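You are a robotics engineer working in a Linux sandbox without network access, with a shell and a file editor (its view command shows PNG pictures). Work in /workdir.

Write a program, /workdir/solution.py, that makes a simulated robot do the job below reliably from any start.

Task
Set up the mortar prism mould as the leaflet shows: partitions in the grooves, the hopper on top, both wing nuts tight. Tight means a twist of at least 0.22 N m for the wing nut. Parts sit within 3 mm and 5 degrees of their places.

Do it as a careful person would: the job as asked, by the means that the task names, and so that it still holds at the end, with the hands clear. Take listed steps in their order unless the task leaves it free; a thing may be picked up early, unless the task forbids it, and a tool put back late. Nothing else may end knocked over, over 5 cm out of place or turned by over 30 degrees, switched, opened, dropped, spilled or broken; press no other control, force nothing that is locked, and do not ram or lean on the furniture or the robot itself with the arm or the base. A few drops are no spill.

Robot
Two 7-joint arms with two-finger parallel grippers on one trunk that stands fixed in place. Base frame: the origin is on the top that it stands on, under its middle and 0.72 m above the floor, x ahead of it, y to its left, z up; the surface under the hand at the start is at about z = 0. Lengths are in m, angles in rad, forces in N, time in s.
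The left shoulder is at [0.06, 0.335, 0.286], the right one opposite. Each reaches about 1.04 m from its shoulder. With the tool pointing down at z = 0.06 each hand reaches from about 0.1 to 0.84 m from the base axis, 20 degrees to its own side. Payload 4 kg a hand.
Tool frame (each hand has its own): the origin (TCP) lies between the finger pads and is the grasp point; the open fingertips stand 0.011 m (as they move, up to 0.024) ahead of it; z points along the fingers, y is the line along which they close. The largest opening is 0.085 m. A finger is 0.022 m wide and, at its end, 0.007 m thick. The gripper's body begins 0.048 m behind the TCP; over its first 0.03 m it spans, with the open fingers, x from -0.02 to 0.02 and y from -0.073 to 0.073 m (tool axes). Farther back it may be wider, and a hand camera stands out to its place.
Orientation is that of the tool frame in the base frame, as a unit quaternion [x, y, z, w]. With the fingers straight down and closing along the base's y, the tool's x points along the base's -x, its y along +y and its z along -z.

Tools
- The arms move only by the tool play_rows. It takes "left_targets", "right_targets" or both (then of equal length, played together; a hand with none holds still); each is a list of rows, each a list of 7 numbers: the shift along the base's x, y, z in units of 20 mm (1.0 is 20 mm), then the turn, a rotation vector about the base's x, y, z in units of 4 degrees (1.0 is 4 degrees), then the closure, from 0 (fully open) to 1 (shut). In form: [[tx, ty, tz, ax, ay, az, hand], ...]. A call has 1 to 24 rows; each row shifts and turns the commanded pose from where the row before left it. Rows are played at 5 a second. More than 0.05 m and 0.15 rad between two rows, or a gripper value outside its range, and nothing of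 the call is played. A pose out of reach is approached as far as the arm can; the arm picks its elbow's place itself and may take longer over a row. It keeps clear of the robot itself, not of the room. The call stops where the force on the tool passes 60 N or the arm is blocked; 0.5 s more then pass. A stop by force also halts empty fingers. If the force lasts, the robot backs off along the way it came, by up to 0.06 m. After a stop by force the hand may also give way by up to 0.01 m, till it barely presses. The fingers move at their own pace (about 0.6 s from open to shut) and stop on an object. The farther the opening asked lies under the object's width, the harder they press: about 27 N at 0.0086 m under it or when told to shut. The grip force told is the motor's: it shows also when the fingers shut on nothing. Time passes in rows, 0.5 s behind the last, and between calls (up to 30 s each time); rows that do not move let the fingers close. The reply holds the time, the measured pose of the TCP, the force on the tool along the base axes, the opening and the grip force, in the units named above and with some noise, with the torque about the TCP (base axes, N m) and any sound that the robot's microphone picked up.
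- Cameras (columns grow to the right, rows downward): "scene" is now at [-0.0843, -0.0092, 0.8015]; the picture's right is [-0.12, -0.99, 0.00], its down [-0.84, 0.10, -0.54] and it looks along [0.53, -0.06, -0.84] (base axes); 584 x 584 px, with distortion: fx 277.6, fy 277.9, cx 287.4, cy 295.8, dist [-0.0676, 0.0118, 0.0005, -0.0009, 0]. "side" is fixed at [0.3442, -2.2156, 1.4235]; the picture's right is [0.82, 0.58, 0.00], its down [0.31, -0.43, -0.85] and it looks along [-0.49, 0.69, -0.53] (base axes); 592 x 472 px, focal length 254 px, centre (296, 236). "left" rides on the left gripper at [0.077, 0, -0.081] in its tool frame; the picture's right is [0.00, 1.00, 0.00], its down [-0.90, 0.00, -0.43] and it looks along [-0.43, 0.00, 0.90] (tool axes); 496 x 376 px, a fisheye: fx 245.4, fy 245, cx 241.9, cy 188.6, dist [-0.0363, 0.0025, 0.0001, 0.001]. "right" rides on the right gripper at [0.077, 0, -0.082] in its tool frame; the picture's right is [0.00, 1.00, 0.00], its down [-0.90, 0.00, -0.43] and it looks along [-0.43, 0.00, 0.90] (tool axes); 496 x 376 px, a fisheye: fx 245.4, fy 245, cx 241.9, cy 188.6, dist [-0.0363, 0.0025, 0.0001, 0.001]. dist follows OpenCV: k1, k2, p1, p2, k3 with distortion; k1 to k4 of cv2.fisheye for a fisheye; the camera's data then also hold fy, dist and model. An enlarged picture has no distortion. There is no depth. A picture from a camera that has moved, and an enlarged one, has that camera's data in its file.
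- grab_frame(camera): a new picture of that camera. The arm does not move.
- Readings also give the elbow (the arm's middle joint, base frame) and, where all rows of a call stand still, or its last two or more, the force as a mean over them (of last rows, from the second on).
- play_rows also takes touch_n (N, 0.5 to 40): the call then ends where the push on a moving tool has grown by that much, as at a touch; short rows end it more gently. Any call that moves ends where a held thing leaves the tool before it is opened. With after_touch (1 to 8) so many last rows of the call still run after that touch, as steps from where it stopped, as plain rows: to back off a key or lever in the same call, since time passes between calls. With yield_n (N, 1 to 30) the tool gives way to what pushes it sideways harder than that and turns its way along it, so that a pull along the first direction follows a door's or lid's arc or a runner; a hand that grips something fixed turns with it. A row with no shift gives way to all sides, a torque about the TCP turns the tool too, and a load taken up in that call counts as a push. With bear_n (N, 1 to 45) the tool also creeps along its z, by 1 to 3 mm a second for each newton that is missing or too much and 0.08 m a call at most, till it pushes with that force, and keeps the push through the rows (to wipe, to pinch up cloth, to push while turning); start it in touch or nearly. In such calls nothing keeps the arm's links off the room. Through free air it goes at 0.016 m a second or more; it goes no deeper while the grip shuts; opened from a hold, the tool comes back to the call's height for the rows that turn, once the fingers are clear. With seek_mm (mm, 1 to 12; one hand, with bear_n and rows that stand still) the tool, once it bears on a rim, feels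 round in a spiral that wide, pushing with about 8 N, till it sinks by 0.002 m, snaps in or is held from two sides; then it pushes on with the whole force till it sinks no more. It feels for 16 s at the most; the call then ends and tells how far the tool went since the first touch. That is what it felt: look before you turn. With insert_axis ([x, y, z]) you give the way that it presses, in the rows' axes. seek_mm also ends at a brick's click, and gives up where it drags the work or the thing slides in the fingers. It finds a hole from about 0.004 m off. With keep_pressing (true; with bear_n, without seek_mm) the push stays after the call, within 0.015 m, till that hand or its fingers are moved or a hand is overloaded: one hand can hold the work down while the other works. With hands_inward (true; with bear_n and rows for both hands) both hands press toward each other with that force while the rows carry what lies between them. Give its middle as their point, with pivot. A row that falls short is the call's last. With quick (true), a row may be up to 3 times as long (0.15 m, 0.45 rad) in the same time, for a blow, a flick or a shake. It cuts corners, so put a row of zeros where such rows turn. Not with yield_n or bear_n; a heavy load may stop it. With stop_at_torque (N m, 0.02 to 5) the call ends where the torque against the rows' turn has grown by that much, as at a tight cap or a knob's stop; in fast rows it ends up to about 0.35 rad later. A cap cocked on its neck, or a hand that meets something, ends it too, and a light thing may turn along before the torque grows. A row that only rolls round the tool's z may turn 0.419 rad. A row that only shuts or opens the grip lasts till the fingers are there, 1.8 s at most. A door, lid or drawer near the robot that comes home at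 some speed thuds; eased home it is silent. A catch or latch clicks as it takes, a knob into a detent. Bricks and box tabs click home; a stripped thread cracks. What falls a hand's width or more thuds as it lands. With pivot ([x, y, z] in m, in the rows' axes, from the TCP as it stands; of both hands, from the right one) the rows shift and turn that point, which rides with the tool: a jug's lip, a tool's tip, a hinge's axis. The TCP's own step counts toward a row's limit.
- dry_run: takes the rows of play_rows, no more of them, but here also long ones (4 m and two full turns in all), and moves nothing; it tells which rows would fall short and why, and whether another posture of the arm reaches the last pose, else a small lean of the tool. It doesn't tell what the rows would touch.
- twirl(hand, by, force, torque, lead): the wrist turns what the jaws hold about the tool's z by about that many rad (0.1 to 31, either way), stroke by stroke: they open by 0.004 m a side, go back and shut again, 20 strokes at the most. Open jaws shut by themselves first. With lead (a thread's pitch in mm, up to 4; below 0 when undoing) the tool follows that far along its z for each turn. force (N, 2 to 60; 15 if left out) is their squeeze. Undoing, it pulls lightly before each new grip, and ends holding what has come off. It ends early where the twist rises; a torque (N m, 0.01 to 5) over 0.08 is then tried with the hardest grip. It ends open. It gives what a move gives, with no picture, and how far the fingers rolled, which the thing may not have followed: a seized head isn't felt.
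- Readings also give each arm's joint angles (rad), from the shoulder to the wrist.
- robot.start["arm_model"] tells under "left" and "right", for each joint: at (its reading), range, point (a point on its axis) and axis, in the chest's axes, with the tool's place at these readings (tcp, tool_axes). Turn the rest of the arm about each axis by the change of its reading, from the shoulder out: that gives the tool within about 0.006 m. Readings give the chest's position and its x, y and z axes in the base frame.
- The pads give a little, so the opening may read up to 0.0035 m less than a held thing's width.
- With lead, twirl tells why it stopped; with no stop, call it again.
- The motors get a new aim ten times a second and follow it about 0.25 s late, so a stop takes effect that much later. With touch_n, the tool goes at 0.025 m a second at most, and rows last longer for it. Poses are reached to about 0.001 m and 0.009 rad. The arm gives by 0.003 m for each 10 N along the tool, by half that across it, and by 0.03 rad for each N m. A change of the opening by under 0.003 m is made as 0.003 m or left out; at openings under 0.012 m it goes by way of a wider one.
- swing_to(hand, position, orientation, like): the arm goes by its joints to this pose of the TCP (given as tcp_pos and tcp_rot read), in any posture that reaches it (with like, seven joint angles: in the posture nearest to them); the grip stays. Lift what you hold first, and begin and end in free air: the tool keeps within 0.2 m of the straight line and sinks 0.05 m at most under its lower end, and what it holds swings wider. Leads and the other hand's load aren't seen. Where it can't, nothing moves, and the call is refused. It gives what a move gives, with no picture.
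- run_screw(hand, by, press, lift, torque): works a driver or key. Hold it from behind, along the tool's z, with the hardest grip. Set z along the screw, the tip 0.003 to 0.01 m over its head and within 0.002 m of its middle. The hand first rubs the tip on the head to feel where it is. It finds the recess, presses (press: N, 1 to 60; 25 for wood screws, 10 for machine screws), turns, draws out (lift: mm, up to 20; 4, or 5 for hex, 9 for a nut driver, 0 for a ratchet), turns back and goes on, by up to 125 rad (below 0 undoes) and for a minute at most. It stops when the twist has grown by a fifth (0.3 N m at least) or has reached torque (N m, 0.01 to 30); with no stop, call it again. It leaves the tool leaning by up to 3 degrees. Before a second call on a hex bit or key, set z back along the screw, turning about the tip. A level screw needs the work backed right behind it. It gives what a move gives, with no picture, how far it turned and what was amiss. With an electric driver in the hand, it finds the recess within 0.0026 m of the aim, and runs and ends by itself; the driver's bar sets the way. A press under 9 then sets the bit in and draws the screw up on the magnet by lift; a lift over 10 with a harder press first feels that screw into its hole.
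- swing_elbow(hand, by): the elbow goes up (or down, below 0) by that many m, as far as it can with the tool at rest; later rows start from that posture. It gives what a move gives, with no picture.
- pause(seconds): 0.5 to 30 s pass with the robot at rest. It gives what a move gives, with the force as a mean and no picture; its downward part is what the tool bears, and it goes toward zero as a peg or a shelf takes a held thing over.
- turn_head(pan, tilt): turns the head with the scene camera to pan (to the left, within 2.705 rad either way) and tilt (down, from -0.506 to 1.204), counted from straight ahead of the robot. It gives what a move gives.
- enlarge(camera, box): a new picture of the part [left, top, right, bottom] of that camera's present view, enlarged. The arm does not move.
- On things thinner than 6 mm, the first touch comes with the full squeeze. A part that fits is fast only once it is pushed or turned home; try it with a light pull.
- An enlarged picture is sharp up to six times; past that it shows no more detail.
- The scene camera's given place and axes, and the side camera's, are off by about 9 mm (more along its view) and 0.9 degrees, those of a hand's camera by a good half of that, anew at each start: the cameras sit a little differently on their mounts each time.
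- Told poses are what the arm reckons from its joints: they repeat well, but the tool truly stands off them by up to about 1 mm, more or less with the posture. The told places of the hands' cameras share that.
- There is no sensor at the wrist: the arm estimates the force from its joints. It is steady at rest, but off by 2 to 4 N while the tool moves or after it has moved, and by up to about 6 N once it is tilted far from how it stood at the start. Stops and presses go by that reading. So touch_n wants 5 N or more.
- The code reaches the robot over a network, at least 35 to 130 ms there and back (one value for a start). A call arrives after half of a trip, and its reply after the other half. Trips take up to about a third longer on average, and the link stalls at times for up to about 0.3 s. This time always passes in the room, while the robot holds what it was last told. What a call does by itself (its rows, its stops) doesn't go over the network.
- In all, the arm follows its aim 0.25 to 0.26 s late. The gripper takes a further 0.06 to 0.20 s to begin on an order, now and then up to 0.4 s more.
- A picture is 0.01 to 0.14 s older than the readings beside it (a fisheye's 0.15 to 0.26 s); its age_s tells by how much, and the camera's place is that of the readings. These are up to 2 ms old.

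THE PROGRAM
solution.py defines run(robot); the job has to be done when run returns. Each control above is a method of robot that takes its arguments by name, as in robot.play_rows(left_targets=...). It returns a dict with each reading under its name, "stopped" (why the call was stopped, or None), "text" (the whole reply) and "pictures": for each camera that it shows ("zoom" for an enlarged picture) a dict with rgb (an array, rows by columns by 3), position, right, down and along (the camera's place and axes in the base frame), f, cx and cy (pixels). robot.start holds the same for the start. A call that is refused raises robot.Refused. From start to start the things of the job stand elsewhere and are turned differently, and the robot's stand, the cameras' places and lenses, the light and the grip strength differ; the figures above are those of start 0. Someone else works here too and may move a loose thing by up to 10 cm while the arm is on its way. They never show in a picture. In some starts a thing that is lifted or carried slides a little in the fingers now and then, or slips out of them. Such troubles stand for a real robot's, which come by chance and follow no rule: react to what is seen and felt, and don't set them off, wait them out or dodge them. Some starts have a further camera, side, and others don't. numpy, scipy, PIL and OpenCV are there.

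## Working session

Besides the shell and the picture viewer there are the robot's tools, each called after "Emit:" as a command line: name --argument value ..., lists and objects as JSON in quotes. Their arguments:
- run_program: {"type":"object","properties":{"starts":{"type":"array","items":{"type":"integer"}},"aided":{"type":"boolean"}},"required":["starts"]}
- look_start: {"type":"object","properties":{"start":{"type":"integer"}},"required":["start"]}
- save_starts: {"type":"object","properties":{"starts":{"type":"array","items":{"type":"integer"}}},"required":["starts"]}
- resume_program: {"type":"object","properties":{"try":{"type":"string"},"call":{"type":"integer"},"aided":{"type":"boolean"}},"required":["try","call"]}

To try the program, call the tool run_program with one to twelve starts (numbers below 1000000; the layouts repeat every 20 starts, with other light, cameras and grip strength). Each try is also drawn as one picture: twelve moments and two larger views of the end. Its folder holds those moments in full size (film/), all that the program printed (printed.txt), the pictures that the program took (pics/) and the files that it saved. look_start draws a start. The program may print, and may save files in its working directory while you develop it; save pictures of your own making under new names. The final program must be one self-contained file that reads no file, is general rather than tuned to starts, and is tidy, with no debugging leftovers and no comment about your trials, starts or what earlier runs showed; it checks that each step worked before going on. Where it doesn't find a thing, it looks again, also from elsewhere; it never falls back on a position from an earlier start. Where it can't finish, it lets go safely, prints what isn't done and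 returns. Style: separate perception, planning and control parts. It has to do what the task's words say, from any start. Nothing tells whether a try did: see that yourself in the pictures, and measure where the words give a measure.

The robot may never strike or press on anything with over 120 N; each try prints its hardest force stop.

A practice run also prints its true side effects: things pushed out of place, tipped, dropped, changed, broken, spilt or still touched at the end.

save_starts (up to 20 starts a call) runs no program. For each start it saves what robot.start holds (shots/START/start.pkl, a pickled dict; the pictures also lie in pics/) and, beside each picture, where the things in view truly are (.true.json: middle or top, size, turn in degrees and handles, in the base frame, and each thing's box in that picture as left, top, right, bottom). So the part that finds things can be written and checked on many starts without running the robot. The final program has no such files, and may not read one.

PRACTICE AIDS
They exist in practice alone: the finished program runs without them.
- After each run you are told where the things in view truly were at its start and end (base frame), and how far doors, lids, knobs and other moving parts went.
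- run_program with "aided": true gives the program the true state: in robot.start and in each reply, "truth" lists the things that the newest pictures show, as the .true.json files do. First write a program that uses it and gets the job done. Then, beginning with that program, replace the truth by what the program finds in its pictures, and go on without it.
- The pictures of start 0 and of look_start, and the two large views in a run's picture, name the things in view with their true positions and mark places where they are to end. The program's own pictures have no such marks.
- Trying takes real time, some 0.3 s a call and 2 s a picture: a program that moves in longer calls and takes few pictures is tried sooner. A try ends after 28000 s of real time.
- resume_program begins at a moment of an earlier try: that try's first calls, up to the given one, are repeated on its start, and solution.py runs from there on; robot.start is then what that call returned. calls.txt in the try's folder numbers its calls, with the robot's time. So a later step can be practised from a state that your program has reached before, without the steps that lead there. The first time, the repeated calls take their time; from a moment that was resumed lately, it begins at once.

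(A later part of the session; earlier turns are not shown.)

```bash
cd /workdir/dev; ls; wc -l src/*.py; cat build.sh; cat hooks.py; cat inject.py; cat lg.sh
```

```text
both.sh
build.sh
cal0.pkl
cal1.pkl
dimfit.py
drops.py
dv.py
ed.py
hooks.py
ik1.py
inject.py
kin.py
layouts.py
lg.sh
m1.py
m2.py
m3.py
m4.py
p1.py
p10.py
p11.py
p12.py
p13.py
p14.py
p15.py
p16.py
p2.py
p3.py
p4.py
p5.py
p6.py
p7.py
p8.py
p9.py
plib.py
probe0.py
probe2.py
probe_lib.py
show.py
src
strict.py
t1.py
t10.py
t11.py
t12.py
t13.py
t2.py
t3.py
t4.py
t5.py
t6.py
t7.py
t8.py
t9.py
util.py
vw.py
    97 src/a_geom.py
   156 src/b_solids.py
    90 src/c_gripper.py
   160 src/d_parts.py
   209 src/e_view.py
    28 src/f_colour.py
   189 src/g_find.py
   231 src/h_parts.py
   151 src/i_askew.py
    89 src/p_kin.py
   258 src/q_route.py
   225 src/r_scene.py
   287 src/s_plan.py
   187 src/t_control.py
   140 src/v_survey.py
   345 src/w_skills.py
   115 src/y_job.py
  2957 total
#!/bin/bash
cd /workdir/dev; cat src/[a-y]_*.py "$@" > ../solution.py; python3 -m py_compile ../solution.py; date


import pickle, time, traceback
STRICT=False; LIMIT=1900
np.set_printoptions(precision=4,suppress=True,linewidth=200)
def six(T): return np.r_[T[:3,3]*1000,Rotation.from_matrix(T[:3,:3]).as_rotvec()/DEG].round(1)
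LOG=open('log.txt','w'); NOW={'t':0,'n':0,'p':0}
def say(*a): print('%4d p%d %.0fs'%(NOW['n'],NOW['p'],NOW['t']),*a,file=LOG,flush=True)
def truth(link,name,near=None):
    if 'truth' in link.robot.start:
        t=[x for x in link.call('grab_frame',camera='scene')['truth'] if name in x['name']]
        if near is not None: t=sorted(t,key=lambda x:np.linalg.norm(x['centre']-near[:3,3]))[:1]
        say('     truth',[(x['centre'],x['yaw'],x.get('tilt')) for x in t],'' if near is None else near[:3,3])
_call=Link.call
def call(self,name,**k):
    NOW['n']+=1
    if NOW['t']>LIMIT: raise RuntimeError('time')
    r=_call(self,name,**k); NOW['t']=r.get('time_s',NOW['t']); NOW['p']+=name in('grab_frame','enlarge')
    NOW.setdefault('truth',{}).update({(NOW['p'],i):x for i,x in enumerate(r.get('truth') or [])} if name=='grab_frame' else {})
    extra=[l[:130] for l in r.get('text','').split('\n') if l and not l.startswith(('left','right','chest','head','time_s','picture')) and 'as much as was asked' not in l]
    if extra and name not in('grab_frame','enlarge'): say('  !',name,*extra)
    return r
Link.call=call
def slim(v): return dict(rgb=v.rgb,told=v.told,f=v.f,centre=v.centre,model=v.model,dist=v.dist,blinds=(v.blinds.poses,v.blinds.halves,v.blinds.rounds),arms=(v.arms.centres,v.arms.radii),error=v.mount.error,mount=id(v.mount))
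def slim_thing(t): return ((BASE,*PARTS).index(t.kind),*((t.kind.rests.index(t.rest),t.frame) if t.rest in t.kind.rests else (-1,t.pose)),t.score,t.ground)
def fat_thing(a,b,*c): k=(BASE,*PARTS)[a]; return Thing(k,k.rests[b],*c) if b>=0 else askew(k,*c[:2])
def keep(name,views,**k): pickle.dump(dict(views=[slim(v) for v in views],**k),open('v%03d_%s.pkl'%(NOW['p'],name),'wb'))
def wrap_fn(owner,name,after):
    f=owner[name] if isinstance(owner,dict) else getattr(owner,name)
    def g(*a,**k):
        r=f(*a,**k); after(r,*a); return r
    owner.__setitem__(name,g) if isinstance(owner,dict) else setattr(owner,name,g)
def th(t): return t and '%s %s (%.4f %.4f %.4f) %.0f s%.2f'%(t.kind.name,t.rest.name,*t.place,yaw_of(t.frame)/DEG,t.score)
def desc(p):
    if not p: return 'NONE'
    if not isinstance(p,Transfer): return type(p).__name__+' '+p.arm.side
    g=p.grip; return '%s %s pitch%.0f roll%.0f bite%.0f open%.0f c%.1f'%(p.arm.side,'-> '+th(p.result) if p.result else 'slot' if p.place else 'edges',np.arcsin(g.contact[0,2])/DEG,np.arcsin(p.pick.tool[2,1])/DEG,g.bite*1e3,p.pick.opening*1e3,p.cost)
wrap_fn(Arm,'swing',lambda r,a,T,q: say('  swing',a.side,a.pose[:3,3],a.joints.round(1)))
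PRED={}; TRAILS=open('trails.pkl','wb')
def predicted(router,arm,route=None):
    if route is not None: PRED['q']=None if route.swings else router.trace(arm.joints[None],route.before)[0][0,-1]
    elif PRED['q'] is not None:
        e=arm.kinematics.forward(np.array([PRED['q'],arm.joints]))[1][:,3]
        if np.linalg.norm(e[0]-e[1])>0.03: say('   elbow off',e[1]-e[0],PRED['q'].round(2),arm.joints.round(2))
_rows=Arm.rows_to
def rows_to(self,poses):
    pickle.dump((self.side,self.joints,self.pose,np.array(poses)),TRAILS); TRAILS.flush(); return _rows(self,poses)
Arm.rows_to=rows_to
wrap_fn(Cell,'calibrate',lambda r,c,a: say('cal',six(a.base_frame),round(c.scene.base.score,2),six(a.mount.error)))
def _parts(r,views,base,fixed,wanted,mishaps):
    say('survey','; '.join(th(t) for t in r)); pickle.dump(dict(truth=NOW.get('truth'),views=[slim(v) for v in views],base=base.frame,fixed=fixed.__dict__,mishaps=mishaps,wanted=[wanted[k] for k in PARTS]),open('survey%03d.pkl'%NOW['p'],'wb'))
wrap_fn(globals(),'find_parts',_parts)
def _rec(r,view,thing,others): say(' see',th(r),'was',six(inverse(thing.frame)@r.frame) if r else th(thing)); keep('see',[view],thing=slim_thing(thing),others=others.__dict__)
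wrap_fn(globals(),'recognise',_rec)
def _held(r,view,kind,guess,tool,others,*a): say('  held',six(inverse(guess)@r.pose),round(r.support,2),r.count); keep('held',view,kind=kind.name,guess=guess,tool=tool,others=others.__dict__)
wrap_fn(globals(),'fit_held',_held)
def _off(r,view,kind,guess,others): say('  offered',six(inverse(guess)@r.pose),round(r.support,2),r.count); keep('offer',[view],kind=kind.name,guess=guess,others=others.__dict__)
wrap_fn(globals(),'fit_offered',_off)
wrap_fn(globals(),'fit_mould',lambda r,view,scene,guess,o: say('  mould',six(inverse(guess)@r),'FAILED'*(r is guess)))
wrap_fn(Fitter,'line_up',lambda r,*a: say('PLAN',desc(r)))
wrap_fn(Fitter,'close_on',lambda r,f,a,*p: say('  grasp w=%.4f'%a.opening,a.reading('grasp_force')))
wrap_fn(Arm,'set_opening',lambda r,a,o: TRACE and say('  open',o,a.opening))
TRACE=False
wrap_fn(Fitter,'lower_into',lambda r,f,arm,slot,goal,o: say('  lowered',six(inverse(r)@arm.part),arm.force))
def self_link(arm): return arm.link
wrap_fn(globals(),'find_seated',lambda r,views,scene,frame,slot,g: keep('seated%d'%scene.slots.index(slot),views,frame=frame,guesses=g))
_misfit=misfit
def misfit(kind,part,seat):
    r=_misfit(kind,part,seat); say('  misfit',kind.name,(part[:3,3]-seat[:3,3])*1e3,'%.1f'%(r[1]/DEG)); return r
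def checkpoint(f):
    sc=f.scene
    pickle.dump(dict(room=sc.room.__dict__,base=slim_thing(sc.base),things=[slim_thing(t) for t in sc.things],slots=[(s.seat,s.thing and slim_thing(s.thing)) for s in sc.slots],spots=(sc.spots,sc.elbow_room),arms=[(a.mount.error,a.base_frame,a.parked_body.__dict__) for a in f.arms],n=NOW['n']),open('state%04d.pkl'%NOW['n'],'wb'))
def restore(f,path):
    d=pickle.load(open(path,'rb')); sc=f.scene
    sc.room=Solids(**d['room']); sc.base=fat_thing(*d['base']); sc.things=[fat_thing(*t) for t in d['things']]; sc.spots,sc.elbow_room=d['spots']; NOW['n']=d['n']
    for s,(seat,t) in zip(sc.slots,d['slots']): s.seat,s.thing=seat,t and fat_thing(*t)
    for a,(e,b,pb) in zip(f.arms,d['arms']): a.mount.error,a.base_frame,a.parked_body=e,b,Spheres(**pb)
_go=Cell.go
def go(self,arm,goals,then=()):
    try: _go(self,arm,goals,then)
    except Setback:
        pickle.dump(dict(side=arm.side,q=arm.joints,pose=arm.pose,goals=goals,then=then,solids=(BENCH+self.scene.obstacles()).__dict__,other=arm.other.body().__dict__,hand=arm.hand().__dict__),open('go%04d.pkl'%NOW['n'],'wb')); raise
Cell.go=go
_move=Job.move
def move(self,*a): checkpoint(self.fitter); say('----'); _move(self,*a)
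Job.move=move
_run=run
def run(robot):
    try:
        for c in ('left','right','scene'):
            if c not in robot.start.setdefault('pictures',{}): robot.start['pictures'][c]=robot.grab_frame(camera=c)['pictures'][c]
        _run(robot); say('END')
    except Exception: say(traceback.format_exc())
INJECT={}; RNG=[np.random.default_rng(0)]
_travel=Arm.travel
def travel(self,poses,still_clear):
    k=self.held and self.held.kind.name
    if k and INJECT.get(k) and len(poses)>2:
        INJECT[k]-=1; n=RNG[0].integers(0,len(poses)+1)
        if n: _travel(self,poses[:n],still_clear)
        say('INJECT',k,n,len(poses),six(self.part)); held,self.held=self.held,None
        self.set_opening(self.opening+.008); self.rest(2); self.held=held; self.set_opening(0)
    return _travel(self,poses,still_clear)
Arm.travel=travel
_survey=Cell.survey
def survey(self):
    _survey(self)
    if 'truth' in self.link.robot.start and self.scene.mishaps:
        seen={}
        for k,x in sorted(NOW['truth'].items()):
            if k[0]>NOW['p']-14 and 'roller' not in x['name'] and 'leaflet' not in x['name']: seen[(x['name'],tuple(np.round(x['centre'],2)))]=x
        for x in seen.values():
            t=min([t for t in self.scene.things+self.scene.assembled()[1:] if t.kind.name in x['name']],key=lambda t:np.linalg.norm(t.place-x['centre']),default=None)
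            e=t and (t.place-x['centre']+(0,0,.014*(t.kind is HOPPER)))*1e3
            if t is None or np.abs(e[:2]).max()>5 or abs(e[2])>5+8*(t.kind is NUT) or x.get('tilt') and 'plate' in x['name']: say('  TRUE',x['name'],x['centre'],x['yaw'],x.get('tilt'),t and (t.rest.name,e.round()))
Cell.survey=survey
#!/bin/bash
# lg.sh RUN PATTERN [N]
for d in /workdir/runs/$1*; do echo "== $d"; grep -v '^  File\|^    [a-z~^ ]\|Traceback\|^$' $d/log.txt | grep -v ' cal \| survey ' | grep -E "${2:-.}" | tail -${3:-1000} | cut -c1-${4:-170}; done
```

```bash
cd /workdir/dev; cat src/y_job.py; cat src/w_skills.py
```

```text
# ======================================================================
# The job
# ======================================================================

MOST_MOVES, MOST_SETBACKS_IN_A_ROW = 90, 7


class Job:
    """Follows the leaflet step by step, and takes up a step again where it went wrong."""

    def __init__(self, robot):
        self.fitter = Fitter(robot)
        self.scene, self.arms = self.fitter.scene, self.fitter.arms
        self.surveyed = False

    @contextlib.contextmanager
    def attempting(self, plan):
        """Note a plan that goes wrong, so that another is preferred next time."""
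        try:
            yield
        except Setback:
            self.scene.failures.append(plan)
            self.scene.mishaps += [plan.thing.place, plan.arm.pose[:3, 3]]
            raise

    def move(self, things, choose):
        plan = choose(things, self.arms)
        if not plan:
            self.scene.mishaps += [thing.place for thing in (self.scene.base, *self.scene.things)]
            raise Lost("no part for this step can be found and taken")
        with self.attempting(plan):
            plan = self.fitter.line_up(plan, lambda thing, arms: choose([thing], arms))
            try:
                if plan:
                    self.fitter.perform(plan)
            except Jammed:
                plan = Planner(self.scene, self.arms).loosening(plan.thing)
                if not plan:
                    raise
                self.fitter.work_loose(plan)

    def onward(self, things, arms):
        return Planner(self.scene, arms).next_move(things, self.arms)

    def aside(self, things, arms):
        return Planner(self.scene, arms).staging(things[0], self.arms)

    def clear_the_way(self):
        """Small parts that the finished mould would wall in are first laid where they can be taken."""
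        due = self.scene.open_slots()[0].kind
        for thing in [thing for thing in self.scene.things if thing.kind in SMALL_PARTS and thing.kind is not due]:
            if not Planner(self.scene.when_due(thing.kind), self.arms).graspable(thing, 2.5) and self.aside([thing], self.arms):
                self.move([thing], self.aside)

    def tighten(self):
        """Work on the higher of the nuts that are not tight."""
        slot = max(self.scene.open_slots(), key=lambda slot: slot.gap)
        plan = Planner(self.scene, self.arms).tightening(slot)
        if not plan:
            raise Lost("no way is found to turn a wing nut")
        with self.attempting(plan):
            self.fitter.screw_down(plan, next(other for other in self.scene.steps[-1] if other is not slot))

    def advance(self):
        """Make one move toward the leaflet's next step."""
        if not self.scene.base:
            return self.fitter.first_look()
        for arm in self.arms:
            if arm.held:
                self.scene.mishaps.append(arm.pose[:3, 3])
                return self.fitter.let_go(arm)
        if not self.surveyed:
            self.fitter.survey()
            self.surveyed = True
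            return self.clear_the_way()
        if all(slot.thing for slot in self.scene.slots):
            return self.tighten()
        kind = self.scene.open_slots()[0].kind
        things = [thing for thing in self.scene.things if thing.kind is kind]
        lying = [thing for thing in things if thing.rest.name != "upright"]
        return self.move(lying or things, self.onward)

    def work(self):
        setbacks = 0
        for _ in range(MOST_MOVES):
            done = sum(slot.done for slot in self.scene.slots)
            try:
                self.advance()
            except Setback as setback:
                say('SETBACK', repr(setback))
                print(f"Setback: {setback}.")
                self.surveyed &= not isinstance(setback, Lost)
                setbacks += 1
            if sum(slot.done for slot in self.scene.slots) > done:
                setbacks = 0
            if not self.scene.open_slots() or setbacks >= MOST_SETBACKS_IN_A_ROW:
                return

    def withdraw(self):
        for step, arm in itertools.product((self.fitter.let_go, self.fitter.park), self.arms) if self.scene.base else ():
            with contextlib.suppress(Setback):
                step(arm)

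    def report(self):
        missing = [f"{slot.kind.name} not {'tight' if slot.thing else 'in place'}" for slot in self.scene.slots if not slot.done]
        print(f"Not done: {', '.join(missing)}." if missing else "The mould is set up and both wing nuts are tight.")


def run(robot):
    job = Job(robot)
    job.work()
    job.withdraw()
    job.report()


# ======================================================================
# Control: handling the parts
# ======================================================================

TOUCH, PUSH = 9, 10
HOVER_HIGH, HOVER_LOW = 0.045, 0.012
TIGHT, SNUG, MOST_STROKES, CLEAR_OF_WINGS = 0.45, 2 * MM, 18, NUT_SPAN + 0.012
SEATED = 2.5 * MM
PAD_FRICTION = 0.58
JAW_PLAY = 0.55  # how far the jaws can turn on a nut's hub till they meet its wings
GIVE = 0.15 * MM  # how far the arm gives sideways for each newton
AIM_OFFSETS = 0.7 * MM * np.array([(0, 0), (0, 0), (1, 1), (-1, -1), (1, -1), (-1, 1)])


def turned_since(start, tool):
    """How far a tool that points down has turned clockwise, within a stroke."""
    return wrap(yaw_of(start) - yaw_of(tool) - STROKE / 2) + STROKE / 2


class Fitter(Cell):
    """Takes parts, lays them down and sets them into the mould."""

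    def inspect(self, arm, thing):
        """The thing as the hand's camera shows it from close by."""
        arm.rest(1)
        found = recognise(arm.look(thing.points, margin=25), thing, self.scene.obstacles(thing))
        self.scene.replace(thing, found)
        if not found:
            raise Lost(f"the {thing.kind.name} is not where it was seen")
        return found

    def line_up(self, plan, choose):
        """Bring the hand before the thing, and plan anew for what it sees there till the plan holds."""
        arm = plan.arm
        self.park(arm.other)
        self.ease(arm)
        for _ in range(3):
            arm.set_opening(plan.pick.opening)
            self.go(arm, [backed(plan.pick.tool)], [plan.pick.tool])
            thing = self.inspect(arm, plan.thing)
            plan = choose(thing, [arm]) if thing.kind is plan.thing.kind else None
            if not plan or distance(backed(plan.pick.tool), arm.pose) < 0.015 > angle_between(plan.pick.tool, arm.pose) / 20:
                break
        return plan

    def grasp(self, plan):
        """Bring the jaws round the thing and close them. They may come down on what it lies on, if that leaves a hold."""
        arm, stance, grip = plan.arm, plan.pick, plan.grip
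        stopped = arm.move(backed(stance.tool, 0.008), 0.008, touch_n=TOUCH) or arm.move(stance.tool, 0.004, touch_n=TOUCH)
        short = (inverse(arm.pose) @ stance.tool)[2, 3]
        if stopped and plan.thing.rest.name == "askew" and short < grip.bite - 2 * MM:
            stopped = arm.move(backed(arm.pose, 1.5 * MM + tip_ahead(grip.width) - tip_ahead(stance.opening)))
        self.close_on(arm, plan.thing, grip, stance, stopped)

    def close_on(self, arm, thing, grip, stance, blocked=False):
        if not blocked:
            arm.set_opening(0)
        if blocked or not -5 * MM < arm.opening - grip.width < 3 * MM:
            self.release(arm, stance)
            raise Lost(f"the jaws did not close on the {thing.kind.name} as planned")
        arm.held = Held(thing.kind, grip, inverse(grip.tool))
        self.scene.replace(thing)

    def take_hold(self, plan):
        plan.arm.set_opening(plan.pick.opening)
        self.go(plan.arm, [backed(plan.pick.tool)], [plan.pick.tool])
        self.grasp(plan)

    def lift_out(self, arm, stance, thing):
        if arm.move(lifted(stance.tool, 0.02), 0.005, touch_n=17) or arm.move(lifted(stance.tool)):
            arm.move(stance.tool, 0.004, touch_n=TOUCH)
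            self.release(arm, stance)
            self.scene.replace(None, thing)
            raise Jammed(f"the {thing.kind.name} does not come free")

    @staticmethod
    def draw_up(arm):
        """Raise the end of a jammed plate by a long, steady pull, no harder than the pads can hold."""
        start, idle, most = arm.pose, arm.force, PAD_FRICTION * arm.reading("grasp_force")
        for _ in range(80):
            load = arm.force - idle
            if most + load[2] > 0:
                arm.move(moved(arm.pose, (*GIVE * load[:2], np.clip((most + load[2]) / 3, 1.2, 4) * MM)))
            if idle[2] - arm.force[2] > 0.6 * most:
                arm.order("pause", seconds=20)
            say('   pull',round(distance(start,arm.pose)*1e3,1),arm.force-idle,round(most,1))
            if distance(start, arm.pose) > 0.04:
                return

    def work_loose(self, plan):
        """Free a plate that is jammed in its rack. The jaws stay round it on their way to its middle, lest it topple."""
        arm, grip, thing = plan.arm, plan.grip, plan.thing
        self.park(arm.other)
        self.take_hold(plan)
        self.draw_up(arm)
        arm.move(lifted(arm.pose, -0.07), 0.004, touch_n=TOUCH)
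        middle = Grip(shift(-grip.contact[0, 3]) @ grip.contact, grip.bite, grip.width)
        tool = flat_pose(*thing.place[:2], RACK_HEIGHT + 0.016, yaw_of(plan.pick.tool @ inverse(grip.tool))) @ middle.tool
        arm.held = None
        arm.set_opening(grip.width + 6 * MM)
        arm.move(tool, 0.005, touch_n=TOUCH)
        self.close_on(arm, thing, middle, Stance(tool, plan.pick.opening, backed))
        self.lift_out(arm, Stance(arm.pose, plan.pick.opening, backed), thing)
        self.refit(arm, jolted=True)

    def refit(self, arm, points=(), jolted=False):
        """Look at the held part, and at further points, and note how the part sits in the jaws.

        A partition shows little but its top edge, so its end under the camera is looked at closely too.
        """
        arm.rest(2)
        kind = arm.held.kind
        views = [arm.look(np.vstack([apply(arm.part, kind.shape.points), *points]))]
        if kind is PARTITION:
            ends = apply(arm.part, lattice([-0.076, 0.076], [0], [-PLATE_HEIGHT / 2, PLATE_HEIGHT / 2]))
            views.append(arm.look(ends[[np.linalg.norm(ends - views[0].eye, axis=1).argmin()]]))
        fit = fit_held(views, kind, arm.part, arm.pose, self.scene.obstacles(), jolted)
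        if fit.support > 0.4:
            arm.held.in_tool = inverse(arm.pose) @ fit.pose
        return views

    def release(self, arm, stance):
        arm.held = None
        arm.set_opening(stance.opening)
        arm.move(stance.way(arm.pose, 0.012), 0.004)
        arm.move(stance.way(arm.pose, APPROACH - 0.012))

    def carry(self, arm, part, then):
        """Bring the held part to that pose."""
        if arm.held.kind in SMALL_PARTS and self.scene.steps[0][0].thing:
            for place in self.scene.way_round(arm.part[:3, 3], part[:3, 3]):
                with contextlib.suppress(Blocked):
                    self.go(arm, [arm.tool_for(pose(place + height * Z, part[:3, :3])) for height in (0.1, 0.14)])
        self.go(arm, [arm.tool_for(part)], then)

    def lay_down(self, plan):
        arm, goal = plan.arm, plan.place.tool @ inverse(plan.grip.tool)
        self.carry(arm, lifted(goal, HOVER_HIGH), [arm.tool_for(goal)])
        self.refit(arm)
        if not arm.move(arm.tool_for(lifted(goal, 0.006)), 0.008, touch_n=TOUCH):
            arm.move(arm.tool_for(lifted(goal, -0.001)), 0.002, touch_n=6)
        say('  down',six(arm.pose),arm.force,arm.opening)
        self.release(arm, plan.place)
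        truth(self.link,plan.result.kind.name,plan.result.pose)
        self.scene.replace(None, plan.result)

    def let_go(self, arm):
        """Put away what the hand holds; where that cannot be done, lower it onto what is below and open."""
        if arm.held:
            with contextlib.suppress(Setback):
                plan = Planner(self.scene, [arm]).putting_away(arm, standing(arm.held.kind, arm.part), arm.held.grip)
                if plan:
                    self.lay_down(plan)
        if arm.held:
            stance = Stance(arm.pose, arm.opening + 0.012, lifted)
            arm.held = None
            arm.move(lifted(arm.pose, 0.02 - arm.pose[2, 3]), 0.005, touch_n=TOUCH)
            self.release(arm, stance)
            raise Lost("a part had to be let go")

    def hand_over(self, giver):
        """Pass a plate that is held by its edges to the other hand, which takes it by its faces."""
        taker, planner = giver.other, Planner(self.scene, self.arms)
        offers = list(itertools.islice(planner.offers(giver), 2))
        self.go(giver, offers)
        for look in (True, False):
            plan = planner.taking_over(giver, giver.pose, giver.links())
            if not plan:
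                raise Setback("the other hand cannot take the plate over")
            taker.set_opening(plan.pick.opening)
            self.go(taker, [backed(plan.pick.tool)])
            say('  offer',giver.side,six(giver.pose),giver.joints.round(1),taker.joints.round(1),six(plan.grip.tool))
            if look:
                taker.rest(1)
                view = taker.look(apply(giver.part, giver.held.kind.shape.points))
                fit = fit_offered(view, giver.held.kind, giver.part, gripper_solids(giver.opening).at(giver.pose))
                if fit.support < 0.4:
                    raise Setback("the plate does not show in the hand that offers it")
                giver.held.in_tool = inverse(giver.pose) @ fit.pose
        self.grasp(plan)
        say('  taken',six(inverse(plan.pick.tool)@taker.pose),taker.force,giver.force)
        self.release(giver, Stance(giver.pose, PLATE_HEIGHT + 0.012, backed))
        self.park(giver)

    @staticmethod
    def lead_into_grooves(arm, entry):
        """Dip a partition's far end and nose it into its groove; then let the near end down, wagging it."""
        far = -np.sign(arm.pose[:3, 0] @ entry[:3, 0])
        corner = shift(far * PARTITION_SIZE[0] / 2, 0, -PLATE_HEIGHT / 2)

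        def tool(ahead, aside, depth, dip, wag):
            there = shift(far * ahead * MM, aside * MM, -depth * MM) @ turn(Z, wag * DEG) @ turn(Y, far * dip * DEG)
            return arm.tool_for(entry @ corner @ there @ inverse(corner))

        waves = np.sin(np.arange(1, 21) * np.pi / 4)
        arm.play([tool(-6, 0, depth, dip, 0) for depth, dip in ((-3, 0), (-3, 0), (1, 1.6), (6, 3.3), (6, 3.3))]
                 + [tool(ahead, 2 * wave, 6, 3.3, 0) for ahead, wave in zip(np.linspace(-3, 2, 16), waves)])
        say('   nosed',six(inverse(entry)@arm.part),arm.force,arm.reading('moment'))
        arm.play([tool(2, 0, 6, dip, 0.9 * wave) for dip, wave in zip(np.linspace(2.2, 0, 20), waves)] + [tool(0, 0, 8, 0, 0)] * 2)

    def lower_into(self, arm, slot, goal, offset):
        """Aim by pictures of both the part and the mould, and lower the part. Returns the goal as they show it."""
        kind = slot.kind
        arm.move(arm.tool_for(lifted(goal, slot.depth + HOVER_LOW)))
        views = self.refit(arm, [apply(lifted(goal, by), kind.shape.points) for by in (0, -0.05 * (kind is NUT))])
        frame = fit_mould(views, self.scene, arm.base_frame, kind.shape.solids.at(arm.part))
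        seen = frame @ inverse(arm.base_frame) @ goal
        goal = seen @ shift(*offset)
        if kind is PARTITION:
            self.lead_into_grooves(arm, lifted(goal, slot.depth))
            say('   felt',six(inverse(lifted(goal, slot.depth))@arm.part),arm.force,arm.reading('moment')); truth(self.link,'partition',arm.part)
        else:
            arm.move(arm.tool_for(lifted(goal, slot.depth + 0.003)))

        def press_down():
            arm.move(lifted(arm.pose, goal[2, 3] - arm.part[2, 3] - 0.004), 0.004, touch_n=7)
            return arm.part[2, 3] - goal[2, 3]

        height = press_down()
        if height > SEATED and kind is not PARTITION:
            say('   seek from', round(height*1e3,1))
            arm.rest(2, bear_n=PUSH, seek_mm=3)
            press_down()
        elif SEATED < height < 0.012:
            press_down()
        return seen

    def insert(self, arm, slot, goal):
        """Set the held part into its slot. A partition that misses its grooves swings, and has to be grasped anew."""
        goal = arm.base_frame @ inverse(self.scene.base.frame) @ goal
        tool = arm.tool_for(goal)
        self.carry(arm, lifted(goal, slot.depth + HOVER_HIGH), [tool, *stroke(tool) * (slot.kind is NUT)])
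        self.refit(arm)
        for offset in AIM_OFFSETS[:1 if slot.kind is PARTITION else None]:
            seen = self.lower_into(arm, slot, goal, offset)
            height = arm.part[2, 3] - seen[2, 3]
            if height < SEATED:
                return seen
            arm.move(lifted(arm.pose, slot.depth + HOVER_HIGH - height), 0.01)
            self.refit(arm, jolted=True)
        raise Setback(f"the {slot.kind.name} does not go in")

    def confirm(self, arm, slot, part):
        """Look at a part that was let go in its slot, and note it there if it sits right. Returns its pose as seen."""
        scene = self.scene
        arm.rest(1)
        views = [arm.look(apply(part, slot.kind.shape.points), margin=25)]
        seat = arm.base_frame @ inverse(scene.base.frame) @ scene.seat(slot)
        guesses = [flat_pose(*seat[:2, 3], part[2, 3] if slot.kind is NUT else seat[2, 3], yaw_of(part)), part]
        if slot.kind is NUT:
            guesses += [guesses[0] @ turn(Z, yaw * DEG) for yaw in range(-45, 46, 15)]
        slot.thing = None
        slot.thing, seen = find_seated(views, scene, arm.base_frame, slot, guesses)
        if not slot.thing:
            raise Lost(f"the {slot.kind.name} does not sit right")
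        return seen

    @staticmethod
    def start_thread(arm, stud):
        """Give the held nut its first half turn, about the stud."""
        tool = inverse(stud) @ arm.pose
        arm.play([stud @ turn(Z, -angle) @ tool for angle in np.linspace(0, STROKE, 25)[1:]], stop_at_torque=0.3)
        say('started',arm.pose[:3,3],arm.opening,arm.force,arm.reading('moment'))

    @staticmethod
    def pull_tight(arm, start):
        """Turn the nut in the jaws by half a turn at the most, trying the twist wherever it rises. Is it tight?"""
        idle = arm.twist
        for _ in range(12):
            stopped = arm.roll(STROKE - turned_since(start, arm.pose), 0.13, stop_at_torque=0.3)
            for _ in range(8 if stopped else 0):
                arm.roll(0.025)
                say('   twist',round(turned_since(start,arm.pose)/DEG,1),arm.opening,arm.twist,idle)
                if min(arm.twist, arm.twist - idle) > TIGHT:
                    return True
            if turned_since(start, arm.pose) > STROKE - 0.1:
                break
        return False

    def turn_down(self, arm, tool, free, most):
        """Turn a nut by half turns, the `free` ones briskly; the jaws stay at one height, and the nut sinks between them.

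        Returns the angle turned, and whether the nut is tight.
        """
        total, tight = 0.0, False
        for count in range(most):
            if count:
                arm.set_opening(CLEAR_OF_WINGS)
                arm.play([tool @ turn(Z, angle) for angle in np.linspace(STROKE, 0, 11)[1:]])
            arm.set_opening(0)
            if count < free:
                arm.roll(STROKE, stop_at_torque=TIGHT)
            else:
                tight = self.pull_tight(arm, tool)
            turned = turned_since(tool, arm.pose)
            say('stroke',count,free,tool[:3,3]*1e3,round(turned/DEG),arm.opening,arm.force,arm.reading('moment'))
            total += turned
            if tight or turned < STROKE - 0.1:
                break
            tool = moved(tool, GIVE / 2 * arm.force * (1, 1, 0))
        return total, tight

    def screw_down(self, plan, partner):
        """Run a nut down its stud and tighten it.

        A nut that bears alone would lever the hopper up, so it stops short of its sleeve till its partner is down too.
        """
        arm, slot, tool = plan.arm, plan.slot, plan.pick.tool
        self.park(arm.other)
        arm.set_opening(CLEAR_OF_WINGS)
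        self.go(arm, [backed(tool)], [tool, *stroke(tool)])
        nut = self.confirm(arm, slot, arm.base_frame @ inverse(self.scene.base.frame) @ slot.thing.pose)
        tool = min((flat_pose(*nut[:2, 3], SLEEVE_TOP, yaw_of(nut) + yaw) @ plan.grip.tool for yaw in (0, np.pi)),
                   key=lambda T: angle_between(T, tool))
        stance = Stance(tool, CLEAR_OF_WINGS, lifted)
        if arm.move(backed(tool, 0.03)) or arm.move(tool, 0.005, touch_n=TOUCH):
            self.release(arm, stance)
            raise Lost("the jaws do not get round the wing nut")
        free = int((slot.gap - 0.6 * MM) / (PITCH * STROKE / (2 * np.pi)))
        turned, tight = self.turn_down(arm, tool, free, MOST_STROKES if partner.gap < SNUG else free)
        partner.tight &= turned < JAW_PLAY + 0.35
        nut = arm.pose @ inverse(plan.grip.tool)
        self.release(arm, stance)
        self.confirm(arm, slot, nut)
        truth(self.link,'nut');truth(self.link,'sleeve')
        slot.tight = tight and slot.gap < SNUG
        if tight and not slot.tight:
            raise Setback("a wing nut binds above its sleeve")

    def perform(self, plan):
        arm = plan.arm
        self.take_hold(plan)
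        self.lift_out(arm, plan.pick, plan.thing)
        if not plan.place:
            return self.hand_over(arm)
        if not plan.slot:
            return self.lay_down(plan)
        goal = self.insert(arm, plan.slot, plan.place.tool @ inverse(plan.grip.tool))
        if plan.slot.kind is NUT:
            self.start_thread(arm, goal)
        part = arm.part
        self.release(arm, plan.place)
        self.confirm(arm, plan.slot, part)
```

```bash
cd /workdir/dev; cat src/v_survey.py src/t_control.py
```

```text
# ======================================================================
# Control: travelling and surveying
# ======================================================================

PARK_OFFSET = 0.4
VANTAGES = ((0.0, 0.28), (0.07, 0.24), (0.03, 0.2))


def downward(x, y, z, yaw):
    """The tool pointing down; at yaw 0 its camera is on the side of the base's +x."""
    return flat_pose(x, y, z, yaw) @ DOWN


class Cell:
    """The two arms and the scene that they work in."""

    def __init__(self, robot):
        self.link, self.scene = Link(robot), Scene()
        self.left, self.right = self.arms = Arm(self.link, "left"), Arm(self.link, "right")
        self.left.other, self.right.other = self.right, self.left
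        self.vantages = itertools.cycle(VANTAGES)

    def router(self, arm):
        return Router(arm.kinematics, BENCH + self.scene.obstacles(), arm.other.body(), arm.hand())

    def ease(self, arm):
        """Swing the elbow back where it has wandered to an awkward place."""
        joints = self.router(arm).easier_posture(arm.joints, arm.pose)
        if joints is not None:
            say('  ease',arm.joints.round(1))
            arm.swing(arm.pose, joints)

    def go(self, arm, goals, then=()):
        """Travel to one of the goals, from which the arm can go on through `then`."""
        router = self.router(arm)

        def still_clear(poses):
            return router.follows(arm.joints, poses) is not None

        for _ in range(7):
            route = router.best_route(arm.joints, arm.pose, goals, then)
            if not route:
                way_out = router.way_out(arm.joints, arm.pose)
                if way_out:
                    arm.travel(way_out, still_clear)
                elif not router.narrow():
                    break
                say('   narrow or way out',bool(way_out))
                continue
            predicted(router, arm, route)
            if (arm.travel(route.before, still_clear) and all(arm.swing(*swing) for swing in route.swings)
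                    and arm.travel(route.after, still_clear) and router.follows(arm.joints, [arm.pose], then) is not None):
                return predicted(router, arm)
            say('   replan', arm.joints)
        raise Blocked(f"the {arm.side} arm finds no clear way")

    def hover(self, arm, x, y, z, yaw):
        """Bring the tool to about that place, pointing down, and let it come to rest."""
        inward = -np.sign(y - self.scene.base.place[1])
        self.go(arm, [downward(x + dx, y + inward * dy, z, yaw + turned * DEG)
                      for dy in (0, 0.04, 0.08) for dx in (0, 0.05) for turned in (0, -15, 15, -30, 30)])
        arm.rest(1)

    def park(self, arm):
        """Take the arm well aside of the base plate."""
        x, y, _ = self.scene.base.place
        aside = np.sign(arm.kinematics.shoulder[1])
        if aside * (arm.pose[1, 3] - y) < PARK_OFFSET - 0.09 or arm.pose[2, 3] < 0.23:
            self.hover(arm, x, y + aside * PARK_OFFSET, 0.28, 0)
        self.ease(arm)
        arm.parked_body = arm.body()

    def first_look(self):
        """Find the walls and the base plate, roughly, in the pictures of the start; failing that, with the head turned."""
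        pictures = self.link.robot.start["pictures"]
        views, robot = [arm.view(pictures[arm.side]) for arm in self.arms], self.left.body() + self.right.body()
        for pan in (None, 0.3, -0.4, 0.7):
            if pan:
                self.link.call("turn_head", pan=pan, tilt=1.0)
                pictures = self.link.call("grab_frame", camera="scene")["pictures"]
            views.append(View(pictures["scene"], Mount(), None, robot))
            bases = [poses[0] for view in views for poses in find_by_colour(view, BASE)]
            if bases:
                base = max(bases, key=lambda thing: thing.score)
                base.frame = flat_pose(*base.place, wrap(yaw_of(base.frame), np.pi))
                self.scene.room, self.scene.base = BenchMap(views).room().grown(0.01), base
                return
        raise Setback("the base plate is not found")

    def calibrate(self, arm):
        """Fit the camera's mount, and the base plate, to three close views of the plate."""
        base, views = self.scene.base, []
        for yaw in (np.pi, np.pi / 2, 0):
            self.hover(arm, *base.place[:2], 0.19, yaw)
            views.append(arm.look(base.points, margin=20))
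        found = [poses[0] for view in views for poses in find_by_colour(view, BASE) if poses[0].score > 0.85]
        if found:
            yaw = np.mean([wrap(yaw_of(thing.frame), np.pi) for thing in found])
            base.frame = flat_pose(*np.mean([thing.place for thing in found], axis=0), yaw)
        for reach in (0.008, 0.003):
            base = base.fitted(views, reach, mount=arm.mount)
        if base.score < 0.5:
            raise Setback("the base plate does not show clearly")
        self.scene.base, arm.base_frame = base, base.frame

    def note_seated(self, arm, views):
        """Note the parts that sit in their slots already, as one may that slipped out of the jaws over it."""
        scene = self.scene
        for step in scene.steps:
            for slot in (slot for slot in step if not slot.thing):
                seat = arm.base_frame @ inverse(scene.base.frame) @ scene.seat(slot)
                guesses = [seat] if slot.kind is not NUT else [
                    lifted(seat, -share * NUT_TRAVEL) @ turn(Z, yaw * DEG) for share in (0, 0.5, 1) for yaw in range(0, 180, 20)]
                slot.thing, _ = find_seated(views, scene, arm.base_frame, slot, guesses)
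            if not all(slot.thing for slot in step):
                return

    def survey(self):
        """Look over the whole bench with both hands' cameras, from other places each time, and list the loose parts."""
        scene, views, close = self.scene, [], {arm: [] for arm in self.arms}
        ahead, height = next(self.vantages)
        for arm, steps in ((self.right, (-0.38, -0.19, 0)), (self.left, (0.4, 0.2, 0))):
            self.park(arm.other)
            for yaw, order in ((np.pi, steps), (0, steps[::-1])):
                for step in order:
                    self.hover(arm, scene.base.place[0] + ahead, scene.base.place[1] + step, height, yaw)
                    views.append(arm.look_around())
                    if step == 0 and arm.base_frame is not None:
                        close[arm].append(arm.look(scene.base.points))
                if arm.base_frame is None:
                    self.calibrate(arm)
        self.park(self.left)
        self.note_seated(self.left, close[self.left])
        bench = BenchMap(views)
        if not len(scene.spots):
            scene.room = bench.room().grown(0.005)
        scene.things = find_parts(views, scene.base, scene.fixed(), scene.wanted(), scene.mishaps)
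        scene.spots, scene.elbow_room = bench.elbow_room(union(t.solids for t in scene.things if t.kind.colour))


# ======================================================================
# Control: one arm with its gripper and camera
# ======================================================================

STRETCH = 9


class Setback(Exception):
    """A step did not go as planned."""


class Blocked(Setback):
    """An arm finds no clear way."""


class Lost(Setback):
    """A part is not where it was thought to be."""


class Jammed(Lost):
    """A part does not come free when it is lifted."""


class Link:
    """The connection to the robot, with its newest readings."""

    def __init__(self, robot):
        self.robot, self.readings = robot, dict(robot.start)

    def call(self, name, **arguments):
        try:
            reply = getattr(self.robot, name)(**arguments)
        except self.robot.Refused as refusal:
            raise Setback(f"{name} was refused: {refusal}") from None
        self.readings.update(reply)
        return reply


class Held:
    """A part in the jaws: its pose in the tool frame, and the least opening that still holds it."""

    def __init__(self, kind, grip, in_tool):
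        self.kind, self.grip, self.in_tool = kind, grip, in_tool
        self.least = 0.6 * THICKNESS.get(kind, grip.width) - 2 * MM


class Arm:
    def __init__(self, link, side):
        self.link, self.side = link, side
        start = link.robot.start
        chest = pose(start["chest position"], np.array(start["chest axes"]).T)
        self.kinematics = Kinematics(start["arm_model"][side], chest)
        self.mount = Mount()
        self.lens = View(start["pictures"][side], Mount())
        self.lens_in_tool = inverse(self.pose) @ self.lens.told
        self.closure = 1 - min(self.opening / FULL_OPENING, 1)
        self.held, self.other, self.parked_body, self.base_frame = None, None, None, None

    def reading(self, name):
        return self.link.readings[f"{self.side}_{name}"]

    @property
    def pose(self):
        return pose(self.reading("tcp_pos"), Rotation.from_quat(self.reading("tcp_rot")).as_matrix())

    @property
    def joints(self):
        return np.array(self.reading("joint angles"))

    @property
    def opening(self):
        return float(np.clip(self.reading("opening"), 0, FULL_OPENING))

    @property
    def force(self):
        return np.array(self.reading("ft_force"))

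    @property
    def twist(self):
        return self.reading("moment")[2]

    @property
    def part(self):
        """The pose of the held part."""
        return self.pose @ self.held.in_tool

    def tool_for(self, part):
        """The tool pose that brings the held part to that pose."""
        return part @ inverse(self.held.in_tool)

    def rows_to(self, poses):
        rows, last = [], self.pose
        for T in poses:
            rows.append([*(T[:3, 3] - last[:3, 3]) / 0.02, *rotation_between(last, T) / (4 * DEG), self.closure])
            last = T
        return [[float(v) for v in row] for row in rows]

    def order(self, name, **arguments):
        """One call that moves this arm. Returns why it stopped early, if it did."""
        stopped = self.link.call(name, **arguments)["stopped"]
        for arm in (self, self.other):
            if arm.held and arm.opening < arm.held.least:
                name, arm.held = arm.held.kind.name, None
                raise Lost(f"the {name} slipped out of the jaws")
        return stopped

    def play(self, poses, **options):
        """Lead the tool through the poses. A held part that only shifts in the jaws does not end the move."""
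        jolts = 0
        while poses:
            poses = straight(self.pose, poses[0], step=0.048, turn_step=0.145) + poses[1:]
            part, poses = poses[:24], poses[24:]
            stopped = self.order("play_rows", **{f"{self.side}_targets": self.rows_to(part)}, **options)
            if stopped and "left the tool" in stopped and jolts < 5:
                reached = np.argmin([distance(T, self.pose) + 0.1 * angle_between(T, self.pose) for T in part])
                poses, jolts = part[reached:] + poses, jolts + 1
            elif stopped:
                return stopped
        return None

    def set_opening(self, opening):
        self.closure = float(np.clip(1 - opening / FULL_OPENING, 0, 1))
        self.rest(1)

    def rest(self, rows=2, **options):
        still = [[0.0] * 6 + [self.closure]] * rows
        return self.order("play_rows", **{f"{self.side}_targets": still}, **options)

    def move(self, goal, step=0.03, **options):
        return self.play(straight(self.pose, goal, step=step), **options)

    def roll(self, angle, step=0.27, **options):
        """Turn the tool about its own z."""
        angles = np.linspace(0, angle, int(np.ceil(abs(angle) / step)) + 1)[1:]
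        return self.play([self.pose @ turn(Z, a) for a in angles], **options)

    def travel(self, poses, still_clear):
        """Play the poses stretch by stretch, as long as the rest is clear from the posture that the arm has come to."""
        for i in range(0, len(poses), STRETCH):
            if i and not still_clear(poses[i:]):
                return False
            stopped = self.play(poses[i:i + STRETCH])
            if stopped:
                raise Setback(f"the {self.side} arm was stopped: {stopped}")
        return True

    def swing(self, T, joints):
        stopped = self.order("swing_to", hand=self.side, position=T[:3, 3].tolist(), like=joints.tolist(),
                             orientation=Rotation.from_matrix(T[:3, :3]).as_quat().tolist())
        if stopped and "left the tool" not in stopped:
            raise Setback(f"the {self.side} arm was stopped: {stopped}")
        return not stopped

    def links(self):
        """The arm from its foot to its wrist, as spheres."""
        centres, radii, _ = link_spheres(self.kinematics, self.joints[None])
        x, y, z = self.kinematics.shoulder
        return Spheres(centres[0], radii) + Spheres(lattice([x], [y], np.linspace(0.03, z, 7)), 0.05)

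    def hand(self):
        """The hand and what it holds, as spheres in the tool frame."""
        load = self.held.kind.spheres.at(self.held.in_tool) if self.held else Spheres()
        return gripper_spheres(round(self.opening, 3)) + load

    def body(self):
        return self.links() + self.hand().at(self.pose)

    def view(self, picture):
        return View(picture, self.mount, gripper_solids(self.opening).at(self.pose), self.links() + self.other.body())

    def look_around(self):
        """A whole picture from the hand's camera."""
        return self.view(self.link.call("grab_frame", camera=self.side)["pictures"][self.side])

    def look(self, points, margin=8):
        """An enlarged picture of the points from the hand's camera."""
        pixels = self.lens.project(points, self.pose @ self.lens_in_tool @ self.mount.error)
        size = np.array([self.lens.width, self.lens.height])
        pixels = np.clip(pixels, 0, size)
        low, high = pixels.min(axis=0) - margin, pixels.max(axis=0) + margin
        half = np.clip((high - low).max() / 2, 42, 170)
        middle = np.clip((low + high) / 2, half, size - half)
        frame = [int(v) for v in (*(middle - half), *(middle + half))]
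        picture = self.link.call("enlarge", camera=self.side, box=frame)["pictures"]["zoom"]
        return self.view(picture)
```

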